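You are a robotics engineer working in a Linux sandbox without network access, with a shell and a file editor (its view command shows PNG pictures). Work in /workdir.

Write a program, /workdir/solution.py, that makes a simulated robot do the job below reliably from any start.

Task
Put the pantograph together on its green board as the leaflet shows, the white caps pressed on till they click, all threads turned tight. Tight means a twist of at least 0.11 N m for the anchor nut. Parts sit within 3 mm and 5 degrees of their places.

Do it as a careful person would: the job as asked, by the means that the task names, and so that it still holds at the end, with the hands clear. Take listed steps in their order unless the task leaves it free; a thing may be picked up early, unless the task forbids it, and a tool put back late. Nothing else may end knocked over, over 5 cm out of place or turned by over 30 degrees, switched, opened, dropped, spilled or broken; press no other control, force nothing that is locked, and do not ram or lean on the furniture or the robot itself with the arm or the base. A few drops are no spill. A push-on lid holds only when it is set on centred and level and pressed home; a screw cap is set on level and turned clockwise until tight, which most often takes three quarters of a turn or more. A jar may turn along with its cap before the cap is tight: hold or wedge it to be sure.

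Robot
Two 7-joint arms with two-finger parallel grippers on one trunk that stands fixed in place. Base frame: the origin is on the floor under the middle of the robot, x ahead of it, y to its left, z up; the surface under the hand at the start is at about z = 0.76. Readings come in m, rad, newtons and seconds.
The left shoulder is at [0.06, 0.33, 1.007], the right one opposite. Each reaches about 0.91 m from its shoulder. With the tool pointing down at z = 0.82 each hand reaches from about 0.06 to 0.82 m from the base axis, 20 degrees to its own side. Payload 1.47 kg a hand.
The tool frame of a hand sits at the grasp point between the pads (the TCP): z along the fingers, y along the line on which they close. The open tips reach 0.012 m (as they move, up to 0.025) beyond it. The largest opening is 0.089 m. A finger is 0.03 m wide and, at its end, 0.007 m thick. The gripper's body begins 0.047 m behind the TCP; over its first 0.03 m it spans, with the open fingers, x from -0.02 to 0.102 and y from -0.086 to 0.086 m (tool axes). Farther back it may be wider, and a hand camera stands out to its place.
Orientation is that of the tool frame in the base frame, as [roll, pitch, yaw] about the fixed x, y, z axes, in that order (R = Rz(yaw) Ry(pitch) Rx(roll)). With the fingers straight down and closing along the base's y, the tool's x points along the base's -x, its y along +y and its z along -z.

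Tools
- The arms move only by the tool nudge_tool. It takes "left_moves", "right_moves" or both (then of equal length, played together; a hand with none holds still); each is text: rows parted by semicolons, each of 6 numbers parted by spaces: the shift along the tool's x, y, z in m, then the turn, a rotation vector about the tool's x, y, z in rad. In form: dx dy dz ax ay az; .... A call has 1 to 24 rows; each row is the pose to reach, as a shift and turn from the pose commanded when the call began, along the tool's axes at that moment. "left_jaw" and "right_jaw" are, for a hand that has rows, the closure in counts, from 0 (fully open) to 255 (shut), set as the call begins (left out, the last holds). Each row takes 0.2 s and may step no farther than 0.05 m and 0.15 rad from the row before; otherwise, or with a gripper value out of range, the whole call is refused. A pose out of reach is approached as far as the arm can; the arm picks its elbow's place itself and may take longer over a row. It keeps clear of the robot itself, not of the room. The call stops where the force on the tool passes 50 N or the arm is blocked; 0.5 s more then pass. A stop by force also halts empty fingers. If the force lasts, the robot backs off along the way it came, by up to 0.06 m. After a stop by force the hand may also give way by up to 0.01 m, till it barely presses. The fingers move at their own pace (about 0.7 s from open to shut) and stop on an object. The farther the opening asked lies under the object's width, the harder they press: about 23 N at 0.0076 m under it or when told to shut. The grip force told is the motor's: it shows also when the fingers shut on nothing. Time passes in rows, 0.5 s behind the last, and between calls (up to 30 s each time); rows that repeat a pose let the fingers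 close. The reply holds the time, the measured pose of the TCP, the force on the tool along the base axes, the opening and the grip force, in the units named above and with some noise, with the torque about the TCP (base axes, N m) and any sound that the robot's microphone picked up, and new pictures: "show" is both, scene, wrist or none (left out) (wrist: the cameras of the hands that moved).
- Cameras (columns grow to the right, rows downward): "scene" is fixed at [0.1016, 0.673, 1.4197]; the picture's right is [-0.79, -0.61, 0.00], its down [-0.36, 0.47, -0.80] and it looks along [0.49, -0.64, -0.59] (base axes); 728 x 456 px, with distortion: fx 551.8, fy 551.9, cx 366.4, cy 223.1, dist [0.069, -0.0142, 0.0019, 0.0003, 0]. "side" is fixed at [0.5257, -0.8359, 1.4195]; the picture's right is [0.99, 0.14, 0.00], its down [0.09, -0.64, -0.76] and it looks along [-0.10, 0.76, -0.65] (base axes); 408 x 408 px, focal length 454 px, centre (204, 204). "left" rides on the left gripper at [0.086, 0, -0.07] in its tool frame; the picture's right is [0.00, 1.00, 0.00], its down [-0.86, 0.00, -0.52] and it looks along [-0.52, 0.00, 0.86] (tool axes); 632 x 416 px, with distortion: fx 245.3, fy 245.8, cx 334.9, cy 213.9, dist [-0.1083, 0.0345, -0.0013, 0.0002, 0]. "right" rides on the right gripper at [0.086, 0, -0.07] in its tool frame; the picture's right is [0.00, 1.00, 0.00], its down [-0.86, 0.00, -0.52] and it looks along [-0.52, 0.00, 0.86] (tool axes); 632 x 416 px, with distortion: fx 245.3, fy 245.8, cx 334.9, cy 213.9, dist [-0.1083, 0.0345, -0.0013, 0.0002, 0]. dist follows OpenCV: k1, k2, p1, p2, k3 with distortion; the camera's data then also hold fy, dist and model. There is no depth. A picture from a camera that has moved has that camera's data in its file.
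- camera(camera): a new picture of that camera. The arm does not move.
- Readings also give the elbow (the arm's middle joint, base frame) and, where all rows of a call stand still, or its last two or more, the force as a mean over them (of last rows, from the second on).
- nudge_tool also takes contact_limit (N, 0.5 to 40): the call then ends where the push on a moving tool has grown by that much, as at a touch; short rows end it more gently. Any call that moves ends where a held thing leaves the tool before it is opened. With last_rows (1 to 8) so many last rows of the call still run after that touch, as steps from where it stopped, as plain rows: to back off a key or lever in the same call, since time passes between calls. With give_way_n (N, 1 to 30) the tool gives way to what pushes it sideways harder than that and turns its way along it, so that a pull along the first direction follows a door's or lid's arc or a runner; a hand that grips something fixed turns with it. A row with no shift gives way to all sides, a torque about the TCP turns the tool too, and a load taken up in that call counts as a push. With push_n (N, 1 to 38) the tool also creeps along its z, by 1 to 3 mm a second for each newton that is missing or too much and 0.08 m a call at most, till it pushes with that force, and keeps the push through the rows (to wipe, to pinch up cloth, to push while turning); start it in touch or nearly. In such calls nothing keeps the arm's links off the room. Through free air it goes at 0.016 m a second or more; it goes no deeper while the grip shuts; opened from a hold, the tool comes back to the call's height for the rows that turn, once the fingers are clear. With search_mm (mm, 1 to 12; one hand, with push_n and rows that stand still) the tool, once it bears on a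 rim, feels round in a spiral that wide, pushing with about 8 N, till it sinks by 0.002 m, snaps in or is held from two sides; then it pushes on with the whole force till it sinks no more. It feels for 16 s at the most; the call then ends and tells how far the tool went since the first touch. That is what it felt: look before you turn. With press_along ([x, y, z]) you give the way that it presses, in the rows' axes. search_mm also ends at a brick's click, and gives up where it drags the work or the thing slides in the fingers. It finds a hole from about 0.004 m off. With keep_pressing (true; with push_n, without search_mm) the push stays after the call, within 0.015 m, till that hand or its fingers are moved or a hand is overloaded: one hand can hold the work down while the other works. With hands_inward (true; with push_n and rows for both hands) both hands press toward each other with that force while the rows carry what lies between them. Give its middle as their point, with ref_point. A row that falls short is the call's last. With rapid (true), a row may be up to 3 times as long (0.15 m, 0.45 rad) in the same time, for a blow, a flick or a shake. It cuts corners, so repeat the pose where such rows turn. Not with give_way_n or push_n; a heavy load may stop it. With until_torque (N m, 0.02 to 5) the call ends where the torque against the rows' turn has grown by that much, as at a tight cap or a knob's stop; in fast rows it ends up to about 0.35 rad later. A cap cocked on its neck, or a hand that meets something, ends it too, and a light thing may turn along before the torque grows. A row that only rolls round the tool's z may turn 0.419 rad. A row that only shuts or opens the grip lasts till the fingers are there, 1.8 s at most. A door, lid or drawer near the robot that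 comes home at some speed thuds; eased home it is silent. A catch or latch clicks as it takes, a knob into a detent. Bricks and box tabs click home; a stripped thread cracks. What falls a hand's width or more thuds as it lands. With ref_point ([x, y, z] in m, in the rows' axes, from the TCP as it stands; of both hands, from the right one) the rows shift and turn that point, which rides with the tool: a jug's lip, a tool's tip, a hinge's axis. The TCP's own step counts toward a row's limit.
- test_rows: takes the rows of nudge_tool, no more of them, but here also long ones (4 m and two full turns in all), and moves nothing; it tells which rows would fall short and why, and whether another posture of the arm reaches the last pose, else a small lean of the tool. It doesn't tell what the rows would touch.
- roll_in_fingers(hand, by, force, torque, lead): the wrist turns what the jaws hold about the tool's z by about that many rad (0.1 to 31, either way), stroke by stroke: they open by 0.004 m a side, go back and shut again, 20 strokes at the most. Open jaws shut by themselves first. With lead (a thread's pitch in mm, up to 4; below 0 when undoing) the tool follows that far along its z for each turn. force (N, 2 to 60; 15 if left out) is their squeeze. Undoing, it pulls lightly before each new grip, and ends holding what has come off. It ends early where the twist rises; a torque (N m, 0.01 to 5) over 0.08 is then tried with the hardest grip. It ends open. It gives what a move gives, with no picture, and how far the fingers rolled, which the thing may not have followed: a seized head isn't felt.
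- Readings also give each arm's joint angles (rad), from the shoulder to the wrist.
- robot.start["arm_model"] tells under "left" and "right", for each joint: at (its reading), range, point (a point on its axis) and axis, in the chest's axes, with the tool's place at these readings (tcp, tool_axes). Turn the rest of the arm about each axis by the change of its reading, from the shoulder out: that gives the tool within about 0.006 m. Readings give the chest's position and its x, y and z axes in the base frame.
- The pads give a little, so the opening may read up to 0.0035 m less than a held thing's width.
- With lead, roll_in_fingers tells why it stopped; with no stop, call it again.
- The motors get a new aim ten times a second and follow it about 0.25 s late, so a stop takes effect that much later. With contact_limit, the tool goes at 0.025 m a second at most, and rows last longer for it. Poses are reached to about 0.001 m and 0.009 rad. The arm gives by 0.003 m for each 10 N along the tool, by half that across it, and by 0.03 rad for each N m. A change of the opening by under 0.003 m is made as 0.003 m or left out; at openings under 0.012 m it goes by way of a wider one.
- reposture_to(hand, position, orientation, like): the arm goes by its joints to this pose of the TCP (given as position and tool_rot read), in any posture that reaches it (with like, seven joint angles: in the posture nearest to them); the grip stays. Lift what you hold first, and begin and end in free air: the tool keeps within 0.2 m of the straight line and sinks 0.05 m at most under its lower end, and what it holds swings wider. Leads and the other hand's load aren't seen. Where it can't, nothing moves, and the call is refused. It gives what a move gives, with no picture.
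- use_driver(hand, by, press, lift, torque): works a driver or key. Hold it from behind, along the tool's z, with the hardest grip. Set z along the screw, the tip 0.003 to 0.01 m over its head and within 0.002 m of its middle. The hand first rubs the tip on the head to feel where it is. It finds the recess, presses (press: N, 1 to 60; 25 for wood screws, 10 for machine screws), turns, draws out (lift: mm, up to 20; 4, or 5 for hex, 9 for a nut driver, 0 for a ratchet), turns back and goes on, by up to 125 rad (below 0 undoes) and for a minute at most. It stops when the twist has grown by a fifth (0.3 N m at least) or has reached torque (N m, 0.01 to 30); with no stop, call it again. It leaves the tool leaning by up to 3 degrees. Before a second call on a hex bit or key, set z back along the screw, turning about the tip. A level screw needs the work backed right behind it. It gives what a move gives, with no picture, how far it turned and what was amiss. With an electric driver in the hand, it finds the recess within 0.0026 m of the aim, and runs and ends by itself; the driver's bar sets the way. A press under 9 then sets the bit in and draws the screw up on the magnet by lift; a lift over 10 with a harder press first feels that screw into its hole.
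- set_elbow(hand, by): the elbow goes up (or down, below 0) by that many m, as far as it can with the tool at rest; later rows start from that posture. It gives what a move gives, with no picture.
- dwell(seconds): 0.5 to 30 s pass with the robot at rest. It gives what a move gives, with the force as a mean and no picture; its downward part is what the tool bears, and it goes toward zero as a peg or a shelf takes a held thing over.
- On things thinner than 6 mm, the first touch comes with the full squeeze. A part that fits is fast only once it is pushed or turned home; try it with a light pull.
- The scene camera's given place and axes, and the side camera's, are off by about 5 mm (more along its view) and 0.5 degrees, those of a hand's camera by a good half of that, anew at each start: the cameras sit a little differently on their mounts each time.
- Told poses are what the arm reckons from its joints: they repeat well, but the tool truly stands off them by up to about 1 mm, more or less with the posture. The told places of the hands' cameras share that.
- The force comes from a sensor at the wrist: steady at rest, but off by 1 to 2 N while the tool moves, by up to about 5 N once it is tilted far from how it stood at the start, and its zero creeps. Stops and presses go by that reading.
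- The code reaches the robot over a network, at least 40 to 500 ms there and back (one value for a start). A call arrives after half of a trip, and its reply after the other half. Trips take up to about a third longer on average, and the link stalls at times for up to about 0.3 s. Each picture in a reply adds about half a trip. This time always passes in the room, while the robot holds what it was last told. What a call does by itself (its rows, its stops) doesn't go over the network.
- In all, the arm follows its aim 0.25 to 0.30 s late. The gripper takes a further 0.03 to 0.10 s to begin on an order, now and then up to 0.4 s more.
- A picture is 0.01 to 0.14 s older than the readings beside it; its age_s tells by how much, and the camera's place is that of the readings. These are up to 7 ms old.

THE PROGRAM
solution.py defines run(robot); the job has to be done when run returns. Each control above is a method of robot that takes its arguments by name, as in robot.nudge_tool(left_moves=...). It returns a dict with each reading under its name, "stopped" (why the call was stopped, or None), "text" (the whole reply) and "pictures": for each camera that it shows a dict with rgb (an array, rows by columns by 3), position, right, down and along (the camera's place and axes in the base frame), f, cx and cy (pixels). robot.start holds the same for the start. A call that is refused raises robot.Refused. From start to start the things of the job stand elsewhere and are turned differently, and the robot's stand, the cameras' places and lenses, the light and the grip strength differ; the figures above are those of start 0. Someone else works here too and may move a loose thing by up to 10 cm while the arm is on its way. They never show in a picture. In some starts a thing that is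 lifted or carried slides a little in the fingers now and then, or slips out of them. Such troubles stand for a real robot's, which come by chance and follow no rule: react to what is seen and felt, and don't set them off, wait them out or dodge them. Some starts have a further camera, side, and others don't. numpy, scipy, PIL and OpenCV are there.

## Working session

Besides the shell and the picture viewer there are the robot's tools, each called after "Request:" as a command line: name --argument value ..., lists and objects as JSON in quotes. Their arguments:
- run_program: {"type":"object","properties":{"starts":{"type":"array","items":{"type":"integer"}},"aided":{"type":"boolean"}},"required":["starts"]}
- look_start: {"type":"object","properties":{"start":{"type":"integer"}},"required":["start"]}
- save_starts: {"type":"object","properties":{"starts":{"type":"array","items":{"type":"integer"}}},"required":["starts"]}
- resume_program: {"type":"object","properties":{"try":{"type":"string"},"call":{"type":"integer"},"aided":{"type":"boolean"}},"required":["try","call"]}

Start 0 reads:
time_s: 0.0
left_position: [0.4533, 0.0925, 1.0377]
left_tool_rot: [3.142, 0.0, 3.141]
left_wrist_force: [0.0, 0.0, 0.0]
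left_ft_torque: [0.0, 0.0, 0.0]
left_grip_width: 0.0888
left_gripper_force: 0.0
left_joint angles: [0.494, -0.068, 0.047, 1.913, 0.003, 1.297, -2.602]
left_elbow: [0.088, 0.3119, 1.303]
right_position: [0.4237, -0.3523, 1.0119]
right_tool_rot: [3.142, 0.0, 3.14]
right_wrist_force: [0.0, 0.0, 0.0]
right_ft_torque: [0.0, 0.0, 0.0]
right_grip_width: 0.0888
right_gripper_force: 0.0
right_joint angles: [1.147, -0.742, -0.923, 2.25, -0.574, 1.424, -2.67]
right_elbow: [0.026, -0.5058, 1.2439]
chest position: [0.0001, 0.0001, 1.007]
chest axes: [[1.0, -0.0002, 0.0], [0.0002, 1.0, 0.0], [0.0, 0.0, 1.0]]
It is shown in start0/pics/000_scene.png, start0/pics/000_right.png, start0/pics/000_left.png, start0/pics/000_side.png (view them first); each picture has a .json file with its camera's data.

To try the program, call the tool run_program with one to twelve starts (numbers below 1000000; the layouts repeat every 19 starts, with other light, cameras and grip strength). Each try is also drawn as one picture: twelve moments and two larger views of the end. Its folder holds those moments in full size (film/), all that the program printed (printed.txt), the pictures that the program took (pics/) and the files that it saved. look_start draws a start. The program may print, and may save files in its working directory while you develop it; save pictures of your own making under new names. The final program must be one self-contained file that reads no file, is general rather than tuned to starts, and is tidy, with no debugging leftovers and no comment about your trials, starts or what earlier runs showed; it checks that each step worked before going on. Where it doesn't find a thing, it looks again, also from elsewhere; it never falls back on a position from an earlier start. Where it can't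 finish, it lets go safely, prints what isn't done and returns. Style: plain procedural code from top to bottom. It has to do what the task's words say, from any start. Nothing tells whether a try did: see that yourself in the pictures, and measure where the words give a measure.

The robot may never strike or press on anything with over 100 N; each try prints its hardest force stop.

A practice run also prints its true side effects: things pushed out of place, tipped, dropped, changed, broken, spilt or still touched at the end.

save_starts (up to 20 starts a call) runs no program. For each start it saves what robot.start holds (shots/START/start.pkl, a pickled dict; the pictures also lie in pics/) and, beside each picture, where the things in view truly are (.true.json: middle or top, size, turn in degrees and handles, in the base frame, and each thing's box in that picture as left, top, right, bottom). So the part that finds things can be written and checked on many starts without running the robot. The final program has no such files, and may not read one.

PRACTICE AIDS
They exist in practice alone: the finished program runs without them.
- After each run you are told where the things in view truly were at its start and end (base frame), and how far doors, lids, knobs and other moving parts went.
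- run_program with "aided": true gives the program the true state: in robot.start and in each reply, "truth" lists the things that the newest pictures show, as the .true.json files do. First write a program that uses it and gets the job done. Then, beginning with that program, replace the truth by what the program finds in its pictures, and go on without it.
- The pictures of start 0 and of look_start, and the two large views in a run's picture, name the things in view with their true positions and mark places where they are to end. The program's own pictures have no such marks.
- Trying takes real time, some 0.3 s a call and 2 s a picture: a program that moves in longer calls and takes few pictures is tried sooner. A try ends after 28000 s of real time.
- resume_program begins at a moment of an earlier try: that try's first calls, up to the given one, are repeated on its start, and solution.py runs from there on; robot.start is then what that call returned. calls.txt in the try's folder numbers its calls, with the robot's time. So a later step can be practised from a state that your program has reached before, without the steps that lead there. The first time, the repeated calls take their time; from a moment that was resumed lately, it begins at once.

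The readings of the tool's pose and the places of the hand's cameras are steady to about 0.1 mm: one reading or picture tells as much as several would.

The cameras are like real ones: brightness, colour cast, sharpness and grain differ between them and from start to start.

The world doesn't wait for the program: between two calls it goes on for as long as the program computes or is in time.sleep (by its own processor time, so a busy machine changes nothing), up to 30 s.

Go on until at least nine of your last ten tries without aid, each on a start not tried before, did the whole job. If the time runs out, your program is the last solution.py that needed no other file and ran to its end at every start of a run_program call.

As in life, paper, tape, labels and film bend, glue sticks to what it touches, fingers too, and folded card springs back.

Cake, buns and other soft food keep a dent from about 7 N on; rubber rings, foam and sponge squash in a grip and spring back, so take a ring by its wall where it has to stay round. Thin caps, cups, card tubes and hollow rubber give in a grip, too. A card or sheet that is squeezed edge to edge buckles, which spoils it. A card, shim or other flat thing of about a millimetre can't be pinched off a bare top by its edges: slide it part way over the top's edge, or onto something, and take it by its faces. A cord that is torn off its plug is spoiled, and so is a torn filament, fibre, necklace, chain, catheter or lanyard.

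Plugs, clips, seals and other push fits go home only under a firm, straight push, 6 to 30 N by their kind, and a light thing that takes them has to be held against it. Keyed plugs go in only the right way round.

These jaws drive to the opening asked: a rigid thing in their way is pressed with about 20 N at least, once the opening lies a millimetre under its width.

```bash
cd /workdir; ls -laR . | head -60; cat start0/pics/*.json; nproc; free -g; python3 -V; python3 -c "import cv2, scipy, numpy; print(cv2.__version__, scipy.__version__, numpy.__version__)"
```

```text
.:
total 16
drwxr-xr-x  4 agent agent 4096 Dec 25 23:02 .
drwxr-xr-x 22 root  root  4096 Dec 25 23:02 ..
drwxr-xr-x  2 agent agent 4096 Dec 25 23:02 pics
drwxr-xr-x  3 agent agent 4096 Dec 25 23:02 start0

./pics:
total 8
drwxr-xr-x 2 agent agent 4096 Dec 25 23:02 .
drwxr-xr-x 4 agent agent 4096 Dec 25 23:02 ..

./start0:
total 12
drwxr-xr-x 3 agent agent 4096 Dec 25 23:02 .
drwxr-xr-x 4 agent agent 4096 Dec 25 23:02 ..
drwxr-xr-x 2 agent agent 4096 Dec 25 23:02 pics

./start0/pics:
total 1596
drwxr-xr-x 2 agent agent   4096 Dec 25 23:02 .
drwxr-xr-x 3 agent agent   4096 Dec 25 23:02 ..
-rw-r--r-- 1 agent agent    274 Jan  1  1970 000_left.json
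-rw-r--r-- 1 agent agent 397178 Jan  1  1970 000_left.png
-rw-r--r-- 1 agent agent    276 Jan  1  1970 000_right.json
-rw-r--r-- 1 agent agent 371572 Jan  1  1970 000_right.png
-rw-r--r-- 1 agent agent    275 Jan  1  1970 000_scene.json
-rw-r--r-- 1 agent agent 554896 Jan  1  1970 000_scene.png
-rw-r--r-- 1 agent agent    198 Jan  1  1970 000_side.json
-rw-r--r-- 1 agent agent 279449 Jan  1  1970 000_side.png
{"position": [0.3677, 0.0926, 1.1078], "right": [0.0004, 1.0, 0.0008], "down": [0.8558, -0.0007, 0.5174], "along": [0.5174, 0.0005, -0.8558], "f": 245.3, "cx": 334.9, "cy": 213.9, "fy": 245.8, "dist": [-0.1083, 0.0345, -0.0013, 0.0002, 0], "model": "radial", "age_s": 0.048}{"position": [0.3375, -0.3516, 1.0823], "right": [0.0026, 1.0, 0.0014], "down": [0.8558, -0.0029, 0.5173], "along": [0.5173, -0.0002, -0.8558], "f": 245.3, "cx": 334.9, "cy": 213.9, "fy": 245.8, "dist": [-0.1083, 0.0345, -0.0013, 0.0002, 0], "model": "radial", "age_s": 0.039}{"position": [0.1016, 0.673, 1.4197], "right": [-0.7947, -0.6069, 0.0], "down": [-0.3608, 0.4724, -0.8041], "along": [0.4881, -0.6391, -0.5945], "f": 551.8, "cx": 366.4, "cy": 223.1, "fy": 551.9, "dist": [0.069, -0.0142, 0.0019, 0.0003, 0], "model": "radial", "age_s": 0.045}{"position": [0.5257, -0.8359, 1.4195], "right": [0.9906, 0.1367, 0.0], "down": [0.0884, -0.6405, -0.7629], "along": [-0.1043, 0.7557, -0.6465], "f": 454.0, "cx": 204.0, "cy": 204.0, "age_s": 0.039}2
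               total        used        free      shared  buff/cache   available
Mem:               3           0           3           0           0           3
Swap:              0           0           0
Python 3.13.15
4.12.0 1.16.1 2.3.5
```

View /workdir/start0/pics/000_scene.png

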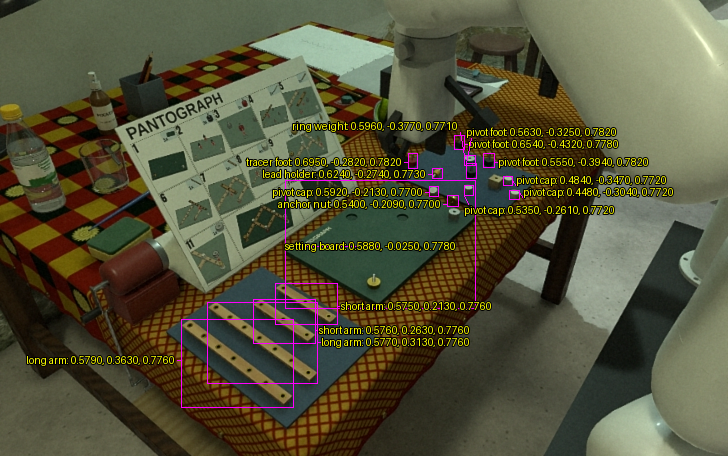

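View /workdir/start0/pics/000_right.png

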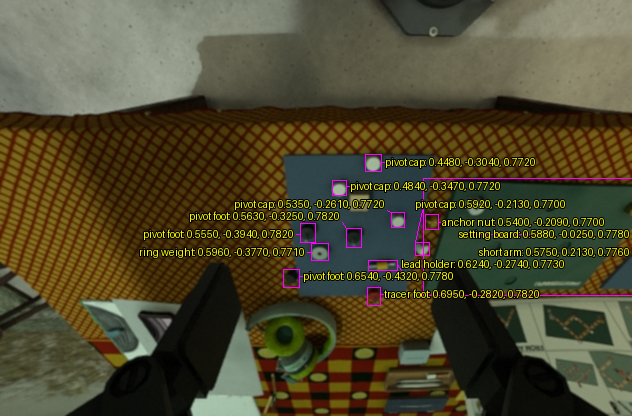

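View /workdir/start0/pics/000_left.png

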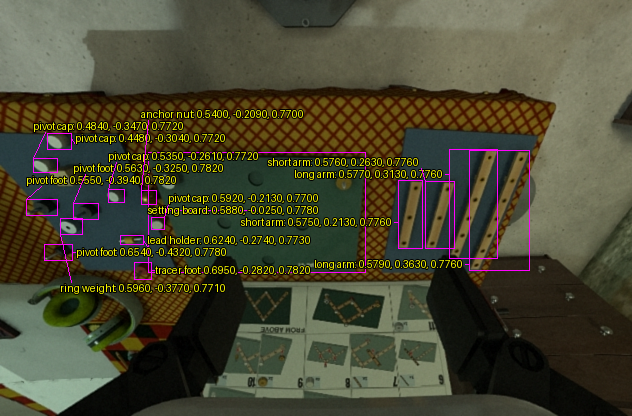

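View /workdir/start0/pics/000_side.png

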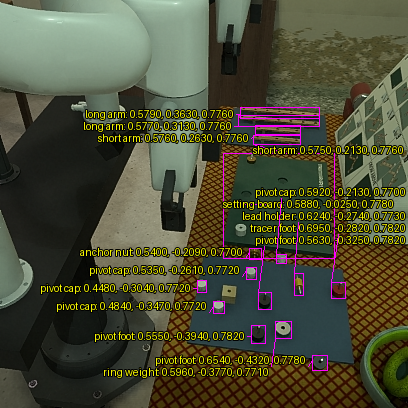

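Request:
save_starts --starts '[0,1,2,3,4,5,6,7,8,9,10,11,12,13,14,15,16,17,18]'

```text
shots/0: start.pkl, pics/000_scene.true.json, pics/000_right.true.json, pics/000_left.true.json, pics/000_side.true.json
shots/1: start.pkl, pics/000_scene.true.json, pics/000_right.true.json, pics/000_left.true.json, pics/000_side.true.json
shots/2: start.pkl, pics/000_scene.true.json, pics/000_right.true.json, pics/000_left.true.json, pics/000_side.true.json
shots/3: start.pkl, pics/000_scene.true.json, pics/000_right.true.json, pics/000_left.true.json, pics/000_side.true.json
shots/4: start.pkl, pics/000_scene.true.json, pics/000_right.true.json, pics/000_left.true.json, pics/000_side.true.json
shots/5: start.pkl, pics/000_scene.true.json, pics/000_right.true.json, pics/000_left.true.json, pics/000_side.true.json
shots/6: start.pkl, pics/000_scene.true.json, pics/000_right.true.json, pics/000_left.true.json, pics/000_side.true.json
shots/7: start.pkl, pics/000_scene.true.json, pics/000_right.true.json, pics/000_left.true.json, pics/000_side.true.json
shots/8: start.pkl, pics/000_scene.true.json, pics/000_right.true.json, pics/000_left.true.json, pics/000_side.true.json
shots/9: start.pkl, pics/000_scene.true.json, pics/000_right.true.json, pics/000_left.true.json, pics/000_side.true.json
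shots/10: start.pkl, pics/000_scene.true.json, pics/000_right.true.json, pics/000_left.true.json, pics/000_side.true.json
shots/11: start.pkl, pics/000_scene.true.json, pics/000_right.true.json, pics/000_left.true.json, pics/000_side.true.json
shots/12: start.pkl, pics/000_scene.true.json, pics/000_right.true.json, pics/000_left.true.json, pics/000_side.true.json
shots/13: start.pkl, pics/000_scene.true.json, pics/000_right.true.json, pics/000_left.true.json, pics/000_side.true.json
shots/14: start.pkl, pics/000_scene.true.json, pics/000_right.true.json, pics/000_left.true.json, pics/000_side.true.json
shots/15: start.pkl, pics/000_scene.true.json, pics/000_right.true.json, pics/000_left.true.json, pics/000_side.true.json
shots/16: start.pkl, pics/000_scene.true.json, pics/000_right.true.json, pics/000_left.true.json, pics/000_side.true.json
shots/17: start.pkl, pics/000_scene.true.json, pics/000_right.true.json, pics/000_left.true.json, pics/000_side.true.json
shots/18: start.pkl, pics/000_scene.true.json, pics/000_right.true.json, pics/000_left.true.json, pics/000_side.true.json
```

```bash
cd /workdir; ls -R shots/0; cat shots/0/pics/000_scene.true.json; echo; python3 -c "
import pickle
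s=pickle.load(open('shots/0/start.pkl','rb'))
for k,v in s.items():
    if k=='pictures':
        for c,p in v.items(): print(c,{a:(b if a!='rgb' else b.shape) for a,b in p.items()})
    else: print(k,repr(v))
"
```

```text
shots/0:
pics
start.pkl

shots/0/pics:
000_left.json
000_left.png
000_left.true.json
000_right.json
000_right.png
000_right.true.json
000_scene.json
000_scene.png
000_scene.true.json
000_side.json
000_side.png
000_side.true.json
{"time_s": 0.0, "things": [{"name": "setting board", "centre": [0.588, -0.025, 0.778], "size": [0.32, 0.22, 0.037], "yaw": -91.0, "tilt": 0, "foot_top_z": [0.76, 0.797], "box": [285, 180, 475, 308]}, {"name": "pivot foot", "centre": [0.654, -0.432, 0.778], "size": [0.022, 0.022, 0.032], "yaw": 52.0, "tilt": 21, "foot_top_z": [0.758, 0.799], "box": [454, 135, 464, 149]}, {"name": "pivot foot", "centre": [0.555, -0.394, 0.782], "size": [0.022, 0.022, 0.032], "yaw": -88.0, "tilt": 0, "foot_top_z": [0.766, 0.798], "box": [483, 153, 494, 167]}, {"name": "pivot foot", "centre": [0.563, -0.325, 0.782], "size": [0.022, 0.022, 0.032], "yaw": 91.0, "tilt": 0, "foot_top_z": [0.766, 0.798], "box": [466, 163, 476, 178]}, {"name": "tracer foot", "centre": [0.695, -0.282, 0.782], "size": [0.022, 0.022, 0.032], "yaw": 74.0, "tilt": 0, "foot_top_z": [0.766, 0.798], "box": [408, 153, 417, 168]}, {"name": "long arm", "centre": [0.579, 0.363, 0.776], "size": [0.226, 0.016, 0.005], "yaw": -2.0, "tilt": 0, "foot_top_z": [0.774, 0.779], "box": [181, 319, 293, 407]}, {"name": "long arm", "centre": [0.577, 0.313, 0.776], "size": [0.226, 0.016, 0.005], "yaw": -2.0, "tilt": 0, "foot_top_z": [0.774, 0.779], "box": [207, 302, 317, 383]}, {"name": "short arm", "centre": [0.576, 0.263, 0.776], "size": [0.123, 0.016, 0.005], "yaw": -2.0, "tilt": 0, "foot_top_z":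 [0.774, 0.779], "box": [253, 299, 315, 343]}, {"name": "short arm", "centre": [0.575, 0.213, 0.776], "size": [0.123, 0.016, 0.005], "yaw": -2.0, "tilt": 0, "foot_top_z": [0.774, 0.779], "box": [275, 283, 337, 324]}, {"name": "lead holder", "centre": [0.624, -0.274, 0.773], "size": [0.014, 0.014, 0.048], "yaw": 8.0, "tilt": 90, "foot_top_z": [0.766, 0.78], "box": [432, 168, 442, 178]}, {"name": "ring weight", "centre": [0.596, -0.377, 0.771], "size": [0.026, 0.026, 0.011], "yaw": 175.0, "tilt": 0, "foot_top_z": [0.766, 0.777], "box": [464, 155, 475, 165]}, {"name": "pivot cap", "centre": [0.592, -0.213, 0.77], "size": [0.018, 0.018, 0.013], "yaw": 93.0, "tilt": 25, "foot_top_z": [0.76, 0.78], "box": [429, 186, 438, 196]}, {"name": "pivot cap", "centre": [0.448, -0.304, 0.772], "size": [0.018, 0.018, 0.013], "yaw": 22.0, "tilt": 0, "foot_top_z": [0.766, 0.779], "box": [509, 190, 519, 199]}, {"name": "pivot cap", "centre": [0.535, -0.261, 0.772], "size": [0.018, 0.018, 0.013], "yaw": 90.0, "tilt": 0, "foot_top_z": [0.766, 0.779], "box": [464, 185, 473, 195]}, {"name": "pivot cap", "centre": [0.484, -0.347, 0.772], "size": [0.018, 0.018, 0.013], "yaw": 88.0, "tilt": 0, "foot_top_z": [0.766, 0.779], "box": [503, 176, 512, 185]}, {"name": "anchor nut", "centre": [0.54, -0.209, 0.77], "size": [0.022, 0.022, 0.012], "yaw": -1.0, "tilt": 90, "foot_top_z": [0.756, 0.785], "box": [447, 195, 458, 206]}]}
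stopped None
text 'time_s: 0.0\nleft_position: [0.4533, 0.0925, 1.0377]\nleft_tool_rot: [3.142, 0.0, 3.141]\nleft_wrist_force: [0.0, 0.0, 0.0]\nleft_ft_torque: [0.0, 0.0, 0.0]\nleft_grip_width: 0.0888\nleft_gripper_force: 0.0\nleft_joint angles: [0.494, -0.068, 0.047, 1.913, 0.003, 1.297, -2.602]\nleft_elbow: [0.088, 0.3119, 1.303]\nright_position: [0.4237, -0.3523, 1.0119]\nright_tool_rot: [3.142, 0.0, 3.14]\nright_wrist_force: [0.0, 0.0, 0.0]\nright_ft_torque: [0.0, 0.0, 0.0]\nright_grip_width: 0.0888\nright_gripper_force: 0.0\nright_joint angles: [1.147, -0.742, -0.923, 2.25, -0.574, 1.424, -2.67]\nright_elbow: [0.026, -0.5058, 1.2439]\nchest position: [0.0001, 0.0001, 1.007]\nchest axes: [[1.0, -0.0002, 0.0], [0.0002, 1.0, 0.0], [0.0, 0.0, 1.0]]'
time_s 0.0
left_position [0.4533, 0.0925, 1.0377]
left_tool_rot [3.142, 0.0, 3.141]
left_wrist_force [0.0, 0.0, 0.0]
left_ft_torque [0.0, 0.0, 0.0]
left_grip_width 0.0888
left_gripper_force 0.0
left_joint angles [0.494, -0.068, 0.047, 1.913, 0.003, 1.297, -2.602]
left_elbow [0.088, 0.3119, 1.303]
right_position [0.4237, -0.3523, 1.0119]
right_tool_rot [3.142, 0.0, 3.14]
right_wrist_force [0.0, 0.0, 0.0]
right_ft_torque [0.0, 0.0, 0.0]
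right_grip_width 0.0888
right_gripper_force 0.0
right_joint angles [1.147, -0.742, -0.923, 2.25, -0.574, 1.424, -2.67]
right_elbow [0.026, -0.5058, 1.2439]
chest position [0.0001, 0.0001, 1.007]
chest axes [[1.0, -0.0002, 0.0], [0.0002, 1.0, 0.0], [0.0, 0.0, 1.0]]
scene {'position': array([0.1016, 0.673 , 1.4197]), 'right': array([-0.7947, -0.6069,  0.    ]), 'down': array([-0.3608,  0.4724, -0.8041]), 'along': array([ 0.4881, -0.6391, -0.5945]), 'f': 551.8, 'cx': 366.4, 'cy': 223.1, 'fy': 551.9, 'dist': array([ 0.069 , -0.0142,  0.0019,  0.0003,  0.    ]), 'model': 'radial', 'age_s': 0.045, 'rgb': (456, 728, 3)}
right {'position': array([ 0.3375, -0.3516,  1.0823]), 'right': array([0.0026, 1.    , 0.0014]), 'down': array([ 0.8558, -0.0029,  0.5173]), 'along': array([ 5.173e-01, -2.000e-04, -8.558e-01]), 'f': 245.3, 'cx': 334.9, 'cy': 213.9, 'fy': 245.8, 'dist': array([-0.1083,  0.0345, -0.0013,  0.0002,  0.    ]), 'model': 'radial', 'age_s': 0.039, 'rgb': (416, 632, 3)}
left {'position': array([0.3677, 0.0926, 1.1078]), 'right': array([4.e-04, 1.e+00, 8.e-04]), 'down': array([ 8.558e-01, -7.000e-04,  5.174e-01]), 'along': array([ 5.174e-01,  5.000e-04, -8.558e-01]), 'f': 245.3, 'cx': 334.9, 'cy': 213.9, 'fy': 245.8, 'dist': array([-0.1083,  0.0345, -0.0013,  0.0002,  0.    ]), 'model': 'radial', 'age_s': 0.048, 'rgb': (416, 632, 3)}
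side {'position': array([ 0.5257, -0.8359,  1.4195]), 'right': array([0.9906, 0.1367, 0.    ]), 'down': array([ 0.0884, -0.6405, -0.7629]), 'along': array([-0.1043,  0.7557, -0.6465]), 'f': 454.0, 'cx': 204.0, 'cy': 204.0, 'age_s': 0.039, 'rgb': (408, 408, 3)}
arm_model {'left': {'at': [0.49428, -0.0672, 0.04712, 1.91271, 0.00332, 1.29608, -2.60141], 'range': [[-3.05433, 3.05433], [-2.02458, 2.05949], [-3.05433, 3.05433], [-0.05236, 3.15905], [-3.05433, 3.05433], [-1.65806, 3.10669], [-3.05433, 3.05433]], 'point': [[0.06, 0.33, 0.0], [0.06, 0.33, 0.0], [0.0427, 0.3393, 0.2923], [0.0876, 0.3123, 0.2959], [0.3881, 0.1317, 0.2775], [0.3881, 0.1317, 0.2775], [0.4533, 0.0926, 0.1805]], 'axis': [[0.0, 0.0, -1.0], [0.4744, 0.8803, 0.0], [0.0591, -0.0319, -0.9977], [0.5152, 0.8571, 0.0032], [-0.8254, 0.4951, 0.2713], [0.5144, 0.8575, -0.0001], [0.0002, 0.0, 1.0]], 'slides': [False, False, False, False, False, False, False], 'tcp': [0.4533, 0.0926, 0.0307], 'tool_axes': [[-1.0, 0.0002, 0.0002], [0.0002, 1.0, 0.0], [-0.0002, 0.0, -1.0]]}, 'right': {'at': [1.14616, -0.74159, -0.92241, 2.25008, -0.57509, 1.42454, -2.6707], 'range': [[-3.05433, 3.05433], [-2.02458, 2.05949], [-3.05433, 3.05433], [-0.05236, 3.15905], [-3.05433, 3.05433], [-1.65806, 3.10669], [-3.05433, 3.05433]], 'point': [[0.06, -0.33, 0.0], [0.06, -0.33, 0.0], [-0.0215, -0.5103, 0.216], [0.0262, -0.5063, 0.2375], [0.356, -0.3866, 0.2518], [0.356, -0.3866, 0.2518], [0.4238, -0.3522, 0.1548]], 'axis': [[0.0, 0.0, 1.0], [-0.9112, 0.4119, 0.0], [-0.2783, -0.6155, 0.7374], [-0.3081, 0.7843, 0.5384], [0.8826, 0.4469, -0.1459], [-0.4516, 0.8922, 0.0005], [-0.0003, 0.0004, -1.0]], 'slides': [False, False, False, False, False, False, False], 'tcp': [0.4238, -0.3522, 0.005], 'tool_axes': [[-1.0, 0.0023, 0.0003], [0.0023, 1.0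, 0.0004], [-0.0003, 0.0004, -1.0]]}}
```

View /workdir/shots/0/pics/000_scene.png

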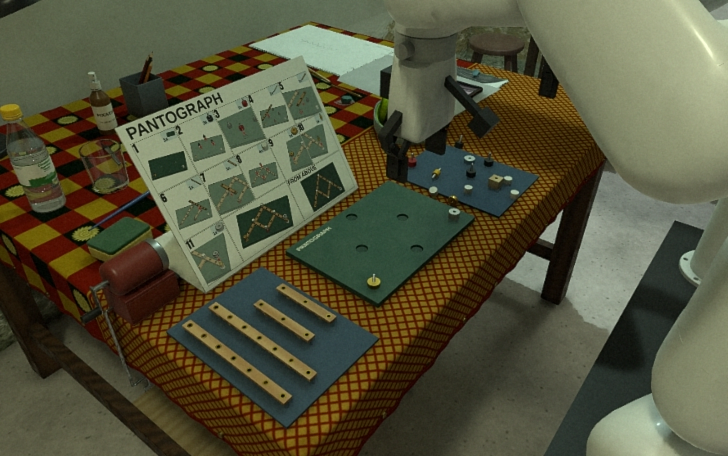

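```bash
cd /workdir; mkdir -p v; cat > sheet.py <<'E'
import sys,cv2,numpy as np
def sheet(files,out,cols=3,scale=1.0):
    ims=[cv2.imread(f) for f in files]
    ims=[cv2.resize(i,None,fx=scale,fy=scale,interpolation=cv2.INTER_AREA if scale<1 else cv2.INTER_CUBIC) for i in ims]
    h=max(i.shape[0] for i in ims); w=max(i.shape[1] for i in ims)
    rows=(len(ims)+cols-1)//cols
    S=np.zeros((rows*h,cols*w,3),np.uint8)
    for k,i in enumerate(ims):
        S[k//cols*h:k//cols*h+i.shape[0],k%cols*w:k%cols*w+i.shape[1]]=i
        cv2.putText(S,files[k][-32:],(k%cols*w+3,k//cols*h+12),0,0.4,(0,255,255),1)
    cv2.imwrite(out,S)
if __name__=='__main__':
    sheet(sys.argv[4:],sys.argv[1],int(sys.argv[2]),float(sys.argv[3]))
E
python3 sheet.py v/a.png 3 0.85 shots/{1,2,3,4,5,6,7,8,9}/pics/000_scene.png
python3 sheet.py v/b.png 3 0.85 shots/{10,11,12,13,14,15,16,17,18}/pics/000_scene.png
python3 - <<'E'
import json,pickle,glob
for s in range(19):
    T={}
    for f in glob.glob(f'shots/{s}/pics/*.true.json'):
        for t in json.load(open(f))['things']:
            T[(t['name'],tuple(t['centre']))]=t
    st=pickle.load(open(f'shots/{s}/start.pkl','rb'))
    print(s,st['left_position'],st['right_position'],st['chest position'],list(st['pictures']), st['pictures']['left']['f'])
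    print('   ','; '.join(f"{t['name']} {t['centre']} y{t['yaw']:.0f} t{t['tilt']}" for k,t in sorted(T.items())))
E
```

```text
0 [0.4533, 0.0925, 1.0377] [0.4237, -0.3523, 1.0119] [0.0001, 0.0001, 1.007] ['scene', 'right', 'left', 'side'] 245.3
    anchor nut [0.54, -0.209, 0.77] y-1 t90; lead holder [0.624, -0.274, 0.773] y8 t90; long arm [0.577, 0.313, 0.776] y-2 t0; long arm [0.579, 0.363, 0.776] y-2 t0; pivot cap [0.448, -0.304, 0.772] y22 t0; pivot cap [0.484, -0.347, 0.772] y88 t0; pivot cap [0.535, -0.261, 0.772] y90 t0; pivot cap [0.592, -0.213, 0.77] y93 t25; pivot foot [0.555, -0.394, 0.782] y-88 t0; pivot foot [0.563, -0.325, 0.782] y91 t0; pivot foot [0.654, -0.432, 0.778] y52 t21; ring weight [0.596, -0.377, 0.771] y175 t0; setting board [0.588, -0.025, 0.778] y-91 t0; short arm [0.575, 0.213, 0.776] y-2 t0; short arm [0.576, 0.263, 0.776] y-2 t0; tracer foot [0.695, -0.282, 0.782] y74 t0
1 [0.3908, 0.0259, 1.0704] [0.4607, -0.4449, 1.0076] [-0.0, 0.0, 1.0071] ['scene', 'right', 'left', 'side'] 245.3
    anchor nut [0.58, -0.401, 0.772] y179 t0; lead holder [0.433, -0.317, 0.771] y-82 t111; long arm [0.569, 0.308, 0.776] y3 t0; long arm [0.572, 0.258, 0.776] y3 t0; pivot cap [0.458, -0.264, 0.77] y-145 t34; pivot cap [0.511, -0.328, 0.772] y162 t0; pivot cap [0.581, -0.482, 0.766] y-101 t0; pivot cap [0.705, -0.31, 0.772] y-30 t0; pivot foot [0.459, -0.443, 0.782] y-30 t0; pivot foot [0.542, -0.439, 0.782] y18 t0; pivot foot [0.636, -0.338, 0.782] y151 t0; ring weight [0.584, -0.293, 0.771] y-168 t0; setting board [0.581, -0.076, 0.778] y-90 t0; short arm [0.574, 0.208, 0.776] y3 t0; short arm [0.576, 0.158, 0.776] y3 t0; tracer foot [0.68, -0.412, 0.782] y171 t0
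2 [0.4588, 0.0635, 1.023] [0.3522, -0.2999, 1.1044] [-0.0001, -0.0002, 1.0069] ['scene', 'right', 'left', 'side'] 245.3
    anchor nut [0.444, -0.389, 0.772] y-128 t0; lead holder [0.64, -0.412, 0.773] y-109 t90; long arm [0.529, 0.301, 0.776] y-2 t0; long arm [0.531, 0.351, 0.776] y-2 t0; pivot cap [0.405, -0.29, 0.772] y93 t0; pivot cap [0.412, -0.235, 0.772] y-155 t0; pivot cap [0.42, -0.433, 0.766] y158 t0; pivot cap [0.568, -0.416, 0.772] y12 t0; pivot foot [0.461, -0.225, 0.782] y120 t0; pivot foot [0.508, -0.228, 0.782] y116 t0; pivot foot [0.525, -0.287, 0.782] y57 t0; ring weight [0.562, -0.355, 0.771] y-84 t0; setting board [0.495, -0.027, 0.778] y-88 t0; short arm [0.525, 0.201, 0.776] y-2 t0; short arm [0.527, 0.251, 0.776] y-2 t0; tracer foot [0.608, -0.251, 0.782] y149 t0
3 [0.3904, 0.0307, 1.097] [0.446, -0.4602, 1.0052] [-0.0001, 0.0001, 1.007] ['scene', 'right', 'left', 'side'] 245.3
    anchor nut [0.529, -0.263, 0.769] y-119 t45; lead holder [0.584, -0.376, 0.773] y63 t90; long arm [0.57, 0.301, 0.776] y4 t0; long arm [0.574, 0.251, 0.776] y4 t0; pivot cap [0.441, -0.438, 0.772] y-138 t0; pivot cap [0.459, -0.29, 0.772] y120 t0; pivot cap [0.533, -0.403, 0.772] y-13 t0; pivot cap [0.652, -0.312, 0.772] y112 t0; pivot foot [0.429, -0.352, 0.779] y-94 t26; pivot foot [0.519, -0.484, 0.776] y-126 t0; pivot foot [0.597, -0.483, 0.776] y166 t0; ring weight [0.678, -0.437, 0.771] y112 t0; setting board [0.58, -0.08, 0.778] y-90 t0; short arm [0.578, 0.202, 0.776] y4 t0; short arm [0.582, 0.152, 0.776] y4 t0; tracer foot [0.567, -0.328, 0.782] y115 t0
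4 [0.3774, 0.1045, 1.0639] [0.4551, -0.3197, 1.0379] [-0.0, -0.0001, 1.007] ['scene', 'right', 'left', 'side'] 245.3
    anchor nut [0.694, -0.251, 0.772] y-100 t0; lead holder [0.566, -0.329, 0.773] y34 t90; long arm [0.651, 0.344, 0.776] y0 t0; long arm [0.651, 0.394, 0.776] y0 t0; pivot cap [0.558, -0.182, 0.772] y162 t0; pivot cap [0.631, -0.363, 0.772] y1 t0; pivot cap [0.645, -0.217, 0.772] y-96 t0; pivot cap [0.709, -0.189, 0.772] y-137 t0; pivot foot [0.528, -0.266, 0.778] y120 t23; pivot foot [0.611, -0.173, 0.782] y-141 t0; pivot foot [0.768, -0.268, 0.782] y-100 t0; ring weight [0.801, -0.208, 0.771] y61 t0; setting board [0.654, 0.027, 0.778] y-89 t0; short arm [0.651, 0.244, 0.776] y0 t0; short arm [0.651, 0.294, 0.776] y0 t0; tracer foot [0.753, -0.314, 0.782] y104 t0
5 [0.3839, 0.08, 1.0983] [0.4246, -0.3237, 1.0673] [-0.0, 0.0, 1.0071] ['scene', 'right', 'left', 'side'] 245.3
    anchor nut [0.581, -0.287, 0.772] y-175 t0; lead holder [0.77, -0.343, 0.773] y-105 t90; long arm [0.665, 0.35, 0.776] y5 t0; long arm [0.669, 0.3, 0.776] y5 t0; pivot cap [0.558, -0.359, 0.772] y-102 t0; pivot cap [0.619, -0.352, 0.772] y97 t0; pivot cap [0.787, -0.39, 0.772] y-147 t0; pivot cap [0.82, -0.21, 0.766] y-119 t0; pivot foot [0.683, -0.245, 0.782] y121 t0; pivot foot [0.694, -0.394, 0.782] y-47 t0; pivot foot [0.835, -0.292, 0.771] y-90 t90; ring weight [0.673, -0.335, 0.771] y-14 t0; setting board [0.676, -0.02, 0.778] y-91 t0; short arm [0.673, 0.25, 0.776] y5 t0; short arm [0.677, 0.201, 0.776] y5 t0; tracer foot [0.552, -0.416, 0.782] y57 t0
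6 [0.3785, 0.0992, 1.0992] [0.3697, -0.2785, 1.1051] [-0.0002, -0.0002, 1.007] ['scene', 'right', 'left', 'side'] 245.3
    anchor nut [0.494, -0.207, 0.772] y-172 t0; lead holder [0.584, -0.342, 0.773] y-24 t90; long arm [0.51, 0.355, 0.776] y0 t0; long arm [0.511, 0.405, 0.776] y0 t0; pivot cap [0.392, -0.237, 0.772] y55 t0; pivot cap [0.526, -0.252, 0.772] y113 t0; pivot cap [0.565, -0.175, 0.772] y28 t0; pivot cap [0.671, -0.253, 0.766] y169 t0; pivot foot [0.445, -0.207, 0.782] y34 t0; pivot foot [0.566, -0.225, 0.782] y-91 t0; pivot foot [0.622, -0.366, 0.782] y-74 t0; ring weight [0.396, -0.315, 0.771] y80 t0; setting board [0.534, 0.022, 0.778] y-94 t0; short arm [0.51, 0.255, 0.776] y0 t0; short arm [0.51, 0.305, 0.776] y0 t0; tracer foot [0.466, -0.323, 0.782] y-130 t0
7 [0.462, 0.0226, 1.0502] [0.4704, -0.4006, 1.0728] [0.0, 0.0, 1.007] ['scene', 'right', 'left', 'side'] 245.3
    anchor nut [0.663, -0.373, 0.772] y59 t0; lead holder [0.59, -0.306, 0.773] y27 t90; long arm [0.575, 0.235, 0.776] y0 t0; long arm [0.575, 0.285, 0.776] y0 t0; pivot cap [0.55, -0.306, 0.772] y-108 t0; pivot cap [0.629, -0.279, 0.772] y32 t0; pivot cap [0.689, -0.478, 0.769] y67 t25; pivot cap [0.722, -0.345, 0.766] y-56 t0; pivot foot [0.442, -0.366, 0.782] y56 t0; pivot foot [0.489, -0.41, 0.782] y-178 t0; pivot foot [0.53, -0.439, 0.782] y-178 t0; ring weight [0.54, -0.35, 0.771] y107 t0; setting board [0.575, -0.07, 0.778] y-92 t0; short arm [0.575, 0.135, 0.776] y0 t0; short arm [0.575, 0.185, 0.776] y0 t0; tracer foot [0.639, -0.483, 0.778] y-79 t21
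8 [0.4585, 0.0622, 1.0199] [0.4061, -0.3468, 1.034] [-0.0001, -0.0, 1.007] ['scene', 'right', 'left', 'side'] 245.3
    anchor nut [0.383, -0.258, 0.766] y-68 t0; lead holder [0.475, -0.393, 0.773] y151 t90; long arm [0.519, 0.236, 0.776] y-1 t0; long arm [0.519, 0.286, 0.776] y-1 t0; pivot cap [0.404, -0.404, 0.772] y-128 t0; pivot cap [0.411, -0.312, 0.772] y-10 t0; pivot cap [0.48, -0.427, 0.772] y-74 t0; pivot cap [0.645, -0.364, 0.772] y95 t0; pivot foot [0.404, -0.366, 0.782] y94 t0; pivot foot [0.625, -0.328, 0.782] y-15 t0; pivot foot [0.672, -0.286, 0.778] y113 t21; ring weight [0.619, -0.423, 0.771] y-34 t0; setting board [0.529, -0.083, 0.778] y-89 t0; short arm [0.517, 0.136, 0.776] y-1 t0; short arm [0.518, 0.186, 0.776] y-1 t0; tracer foot [0.566, -0.46, 0.782] y-136 t0
9 [0.4369, 0.1528, 1.0162] [0.4077, -0.2188, 1.0273] [0.0, -0.0001, 1.0071] ['scene', 'right', 'left', 'side'] 245.3
    anchor nut [0.438, -0.184, 0.772] y42 t0; lead holder [0.482, -0.271, 0.773] y-84 t90; long arm [0.468, 0.434, 0.776] y4 t0; long arm [0.472, 0.384, 0.776] y4 t0; pivot cap [0.343, -0.138, 0.772] y-18 t0; pivot cap [0.377, -0.292, 0.772] y-151 t0; pivot cap [0.417, -0.26, 0.772] y25 t0; pivot cap [0.505, -0.331, 0.769] y-5 t90; pivot foot [0.33, -0.246, 0.779] y146 t29; pivot foot [0.387, -0.138, 0.782] y54 t0; pivot foot [0.579, -0.123, 0.782] y-177 t0; ring weight [0.33, -0.19, 0.769] y53 t16; setting board [0.48, 0.067, 0.778] y-88 t0; short arm [0.475, 0.335, 0.776] y4 t0; short arm [0.479, 0.285, 0.776] y4 t0; tracer foot [0.437, -0.137, 0.782] y-72 t0
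10 [0.3863, 0.0618, 1.0748] [0.3779, -0.2663, 1.0818] [-0.0001, 0.0001, 1.007] ['scene', 'right', 'left', 'side'] 245.3
    anchor nut [0.331, -0.31, 0.767] y104 t8; lead holder [0.431, -0.192, 0.773] y-161 t90; long arm [0.46, 0.439, 0.776] y2 t0; long arm [0.462, 0.389, 0.776] y2 t0; pivot cap [0.328, -0.283, 0.769] y-79 t90; pivot cap [0.444, -0.333, 0.766] y-132 t0; pivot cap [0.586, -0.201, 0.772] y41 t0; pivot cap [0.588, -0.283, 0.772] y175 t0; pivot foot [0.378, -0.246, 0.782] y-153 t0; pivot foot [0.511, -0.259, 0.782] y-129 t0; pivot foot [0.518, -0.303, 0.782] y37 t0; ring weight [0.443, -0.236, 0.771] y149 t0; setting board [0.466, 0.069, 0.778] y-93 t0; short arm [0.464, 0.339, 0.776] y2 t0; short arm [0.466, 0.289, 0.776] y2 t0; tracer foot [0.574, -0.333, 0.778] y85 t20
11 [0.3874, 0.0564, 1.0647] [0.47, -0.4672, 1.0413] [0.0001, -0.0, 1.007] ['scene', 'right', 'left', 'side'] 245.3
    anchor nut [0.519, -0.415, 0.772] y148 t0; lead holder [0.405, -0.386, 0.773] y-143 t90; long arm [0.516, 0.301, 0.776] y0 t0; long arm [0.516, 0.351, 0.776] y0 t0; pivot cap [0.376, -0.327, 0.769] y-87 t85; pivot cap [0.41, -0.252, 0.772] y-45 t0; pivot cap [0.483, -0.292, 0.772] y2 t0; pivot cap [0.64, -0.426, 0.77] y-70 t30; pivot foot [0.478, -0.21, 0.779] y-54 t29; pivot foot [0.568, -0.401, 0.782] y-158 t0; pivot foot [0.616, -0.316, 0.782] y-105 t0; ring weight [0.477, -0.357, 0.771] y-80 t0; setting board [0.518, -0.022, 0.778] y-88 t0; short arm [0.516, 0.201, 0.776] y0 t0; short arm [0.516, 0.251, 0.776] y0 t0; tracer foot [0.45, -0.434, 0.778] y-115 t18
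12 [0.4591, 0.0592, 1.0478] [0.5451, -0.3253, 1.0071] [0.0, 0.0, 1.0068] ['scene', 'right', 'left', 'side'] 245.3
    anchor nut [0.474, -0.243, 0.772] y64 t0; lead holder [0.618, -0.158, 0.767] y-76 t90; long arm [0.454, 0.393, 0.776] y3 t0; long arm [0.457, 0.343, 0.776] y3 t0; pivot cap [0.33, -0.336, 0.766] y122 t0; pivot cap [0.371, -0.31, 0.772] y96 t0; pivot cap [0.523, -0.301, 0.772] y161 t0; pivot cap [0.573, -0.274, 0.772] y-76 t0; pivot foot [0.388, -0.245, 0.782] y125 t0; pivot foot [0.414, -0.297, 0.782] y-96 t0; pivot foot [0.531, -0.258, 0.782] y-70 t0; ring weight [0.419, -0.367, 0.771] y31 t0; setting board [0.443, 0.029, 0.778] y-90 t0; short arm [0.46, 0.293, 0.776] y3 t0; short arm [0.463, 0.244, 0.776] y3 t0; tracer foot [0.589, -0.394, 0.771] y6 t90
13 [0.3653, 0.1409, 1.083] [0.398, -0.2366, 1.1069] [0.0001, 0.0, 1.0069] ['scene', 'right', 'left', 'side'] 245.3
    anchor nut [0.717, -0.202, 0.772] y-131 t0; lead holder [0.528, -0.145, 0.767] y-16 t90; long arm [0.674, 0.391, 0.776] y-3 t0; long arm [0.677, 0.441, 0.776] y-3 t0; pivot cap [0.541, -0.259, 0.772] y163 t0; pivot cap [0.633, -0.242, 0.772] y96 t0; pivot cap [0.641, -0.2, 0.772] y-18 t0; pivot cap [0.757, -0.262, 0.772] y-72 t0; pivot foot [0.55, -0.195, 0.782] y122 t0; pivot foot [0.678, -0.294, 0.782] y-15 t0; pivot foot [0.763, -0.175, 0.782] y14 t0; ring weight [0.63, -0.134, 0.771] y-73 t0; setting board [0.661, 0.071, 0.778] y-86 t0; short arm [0.669, 0.291, 0.776] y-3 t0; short arm [0.671, 0.341, 0.776] y-3 t0; tracer foot [0.809, -0.162, 0.782] y-108 t0
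14 [0.4891, 0.2146, 1.0012] [0.3657, -0.1398, 1.1067] [-0.0001, 0.0002, 1.007] ['scene', 'right', 'left', 'side'] 245.3
    anchor nut [0.541, -0.075, 0.772] y7 t0; lead holder [0.718, -0.179, 0.773] y-106 t90; long arm [0.675, 0.491, 0.776] y1 t0; long arm [0.676, 0.441, 0.776] y1 t0; pivot cap [0.542, -0.21, 0.772] y-161 t0; pivot cap [0.641, -0.093, 0.772] y159 t0; pivot cap [0.669, -0.131, 0.772] y164 t0; pivot cap [0.789, -0.092, 0.772] y142 t0; pivot foot [0.632, -0.199, 0.782] y-40 t0; pivot foot [0.714, -0.125, 0.782] y162 t0; pivot foot [0.723, -0.214, 0.782] y-63 t0; ring weight [0.658, -0.281, 0.769] y-97 t15; setting board [0.68, 0.12, 0.778] y-90 t0; short arm [0.676, 0.391, 0.776] y1 t0; short arm [0.677, 0.341, 0.776] y1 t0; tracer foot [0.785, -0.284, 0.778] y-90 t15
15 [0.4497, 0.109, 1.0075] [0.4121, -0.2104, 1.0219] [-0.0001, 0.0001, 1.0068] ['scene', 'right', 'left', 'side'] 245.3
    anchor nut [0.468, -0.185, 0.772] y-147 t0; lead holder [0.5, -0.294, 0.773] y145 t90; long arm [0.512, 0.399, 0.776] y-3 t0; long arm [0.514, 0.449, 0.776] y-3 t0; pivot cap [0.413, -0.111, 0.769] y-80 t24; pivot cap [0.415, -0.2, 0.772] y-58 t0; pivot cap [0.575, -0.176, 0.772] y26 t0; pivot cap [0.659, -0.204, 0.772] y-141 t0; pivot foot [0.552, -0.252, 0.782] y-30 t0; pivot foot [0.596, -0.304, 0.782] y-70 t0; pivot foot [0.673, -0.149, 0.778] y13 t20; ring weight [0.401, -0.315, 0.771] y-159 t0; setting board [0.514, 0.076, 0.778] y-87 t0; short arm [0.507, 0.299, 0.776] y-3 t0; short arm [0.51, 0.349, 0.776] y-3 t0; tracer foot [0.402, -0.255, 0.782] y-57 t0
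16 [0.4301, 0.1703, 1.0054] [0.4117, -0.2111, 1.0777] [-0.0001, -0.0001, 1.007] ['scene', 'right', 'left', 'side'] 245.3
    anchor nut [0.515, -0.194, 0.772] y101 t0; lead holder [0.543, -0.286, 0.773] y47 t90; long arm [0.615, 0.451, 0.776] y5 t0; long arm [0.619, 0.401, 0.776] y5 t0; pivot cap [0.579, -0.148, 0.772] y138 t0; pivot cap [0.668, -0.188, 0.772] y57 t0; pivot cap [0.739, -0.331, 0.766] y47 t0; pivot cap [0.753, -0.216, 0.772] y81 t0; pivot foot [0.567, -0.333, 0.776] y-34 t0; pivot foot [0.728, -0.255, 0.782] y-126 t0; pivot foot [0.753, -0.169, 0.782] y-80 t0; ring weight [0.671, -0.147, 0.771] y-85 t0; setting board [0.61, 0.067, 0.778] y-87 t0; short arm [0.623, 0.351, 0.776] y5 t0; short arm [0.627, 0.301, 0.776] y5 t0; tracer foot [0.504, -0.237, 0.782] y153 t0
17 [0.4578, 0.0697, 1.0202] [0.5095, -0.354, 1.0198] [-0.0001, 0.0, 1.007] ['scene', 'right', 'left', 'side'] 245.3
    anchor nut [0.527, -0.237, 0.772] y-5 t0; lead holder [0.457, -0.198, 0.767] y-66 t90; long arm [0.514, 0.295, 0.776] y-5 t0; long arm [0.518, 0.345, 0.776] y-5 t0; pivot cap [0.377, -0.283, 0.766] y-176 t0; pivot cap [0.411, -0.239, 0.772] y-173 t0; pivot cap [0.587, -0.346, 0.772] y18 t0; pivot cap [0.614, -0.235, 0.772] y-28 t0; pivot foot [0.412, -0.349, 0.782] y175 t0; pivot foot [0.65, -0.287, 0.782] y131 t0; pivot foot [0.672, -0.238, 0.776] y-109 t0; ring weight [0.516, -0.297, 0.771] y-173 t0; setting board [0.516, -0.024, 0.778] y-88 t0; short arm [0.506, 0.196, 0.776] y-5 t0; short arm [0.51, 0.246, 0.776] y-5 t0; tracer foot [0.463, -0.262, 0.782] y46 t0
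18 [0.4988, 0.0279, 1.0534] [0.398, -0.3528, 1.0437] [0.0, -0.0001, 1.0068] ['scene', 'right', 'left', 'side'] 245.3
    anchor nut [0.477, -0.392, 0.766] y-176 t0; lead holder [0.718, -0.325, 0.773] y176 t90; long arm [0.631, 0.306, 0.776] y-1 t0; long arm [0.632, 0.356, 0.776] y-1 t0; pivot cap [0.506, -0.24, 0.772] y139 t0; pivot cap [0.603, -0.267, 0.772] y-179 t0; pivot cap [0.628, -0.321, 0.772] y22 t0; pivot cap [0.737, -0.231, 0.772] y125 t0; pivot foot [0.528, -0.416, 0.782] y129 t0; pivot foot [0.611, -0.361, 0.782] y56 t0; pivot foot [0.714, -0.401, 0.782] y-154 t0; ring weight [0.497, -0.317, 0.771] y-80 t0; setting board [0.648, -0.033, 0.778] y85 t0; short arm [0.63, 0.206, 0.776] y-1 t0; short arm [0.631, 0.256, 0.776] y-1 t0; tracer foot [0.667, -0.369, 0.782] y107 t0
```

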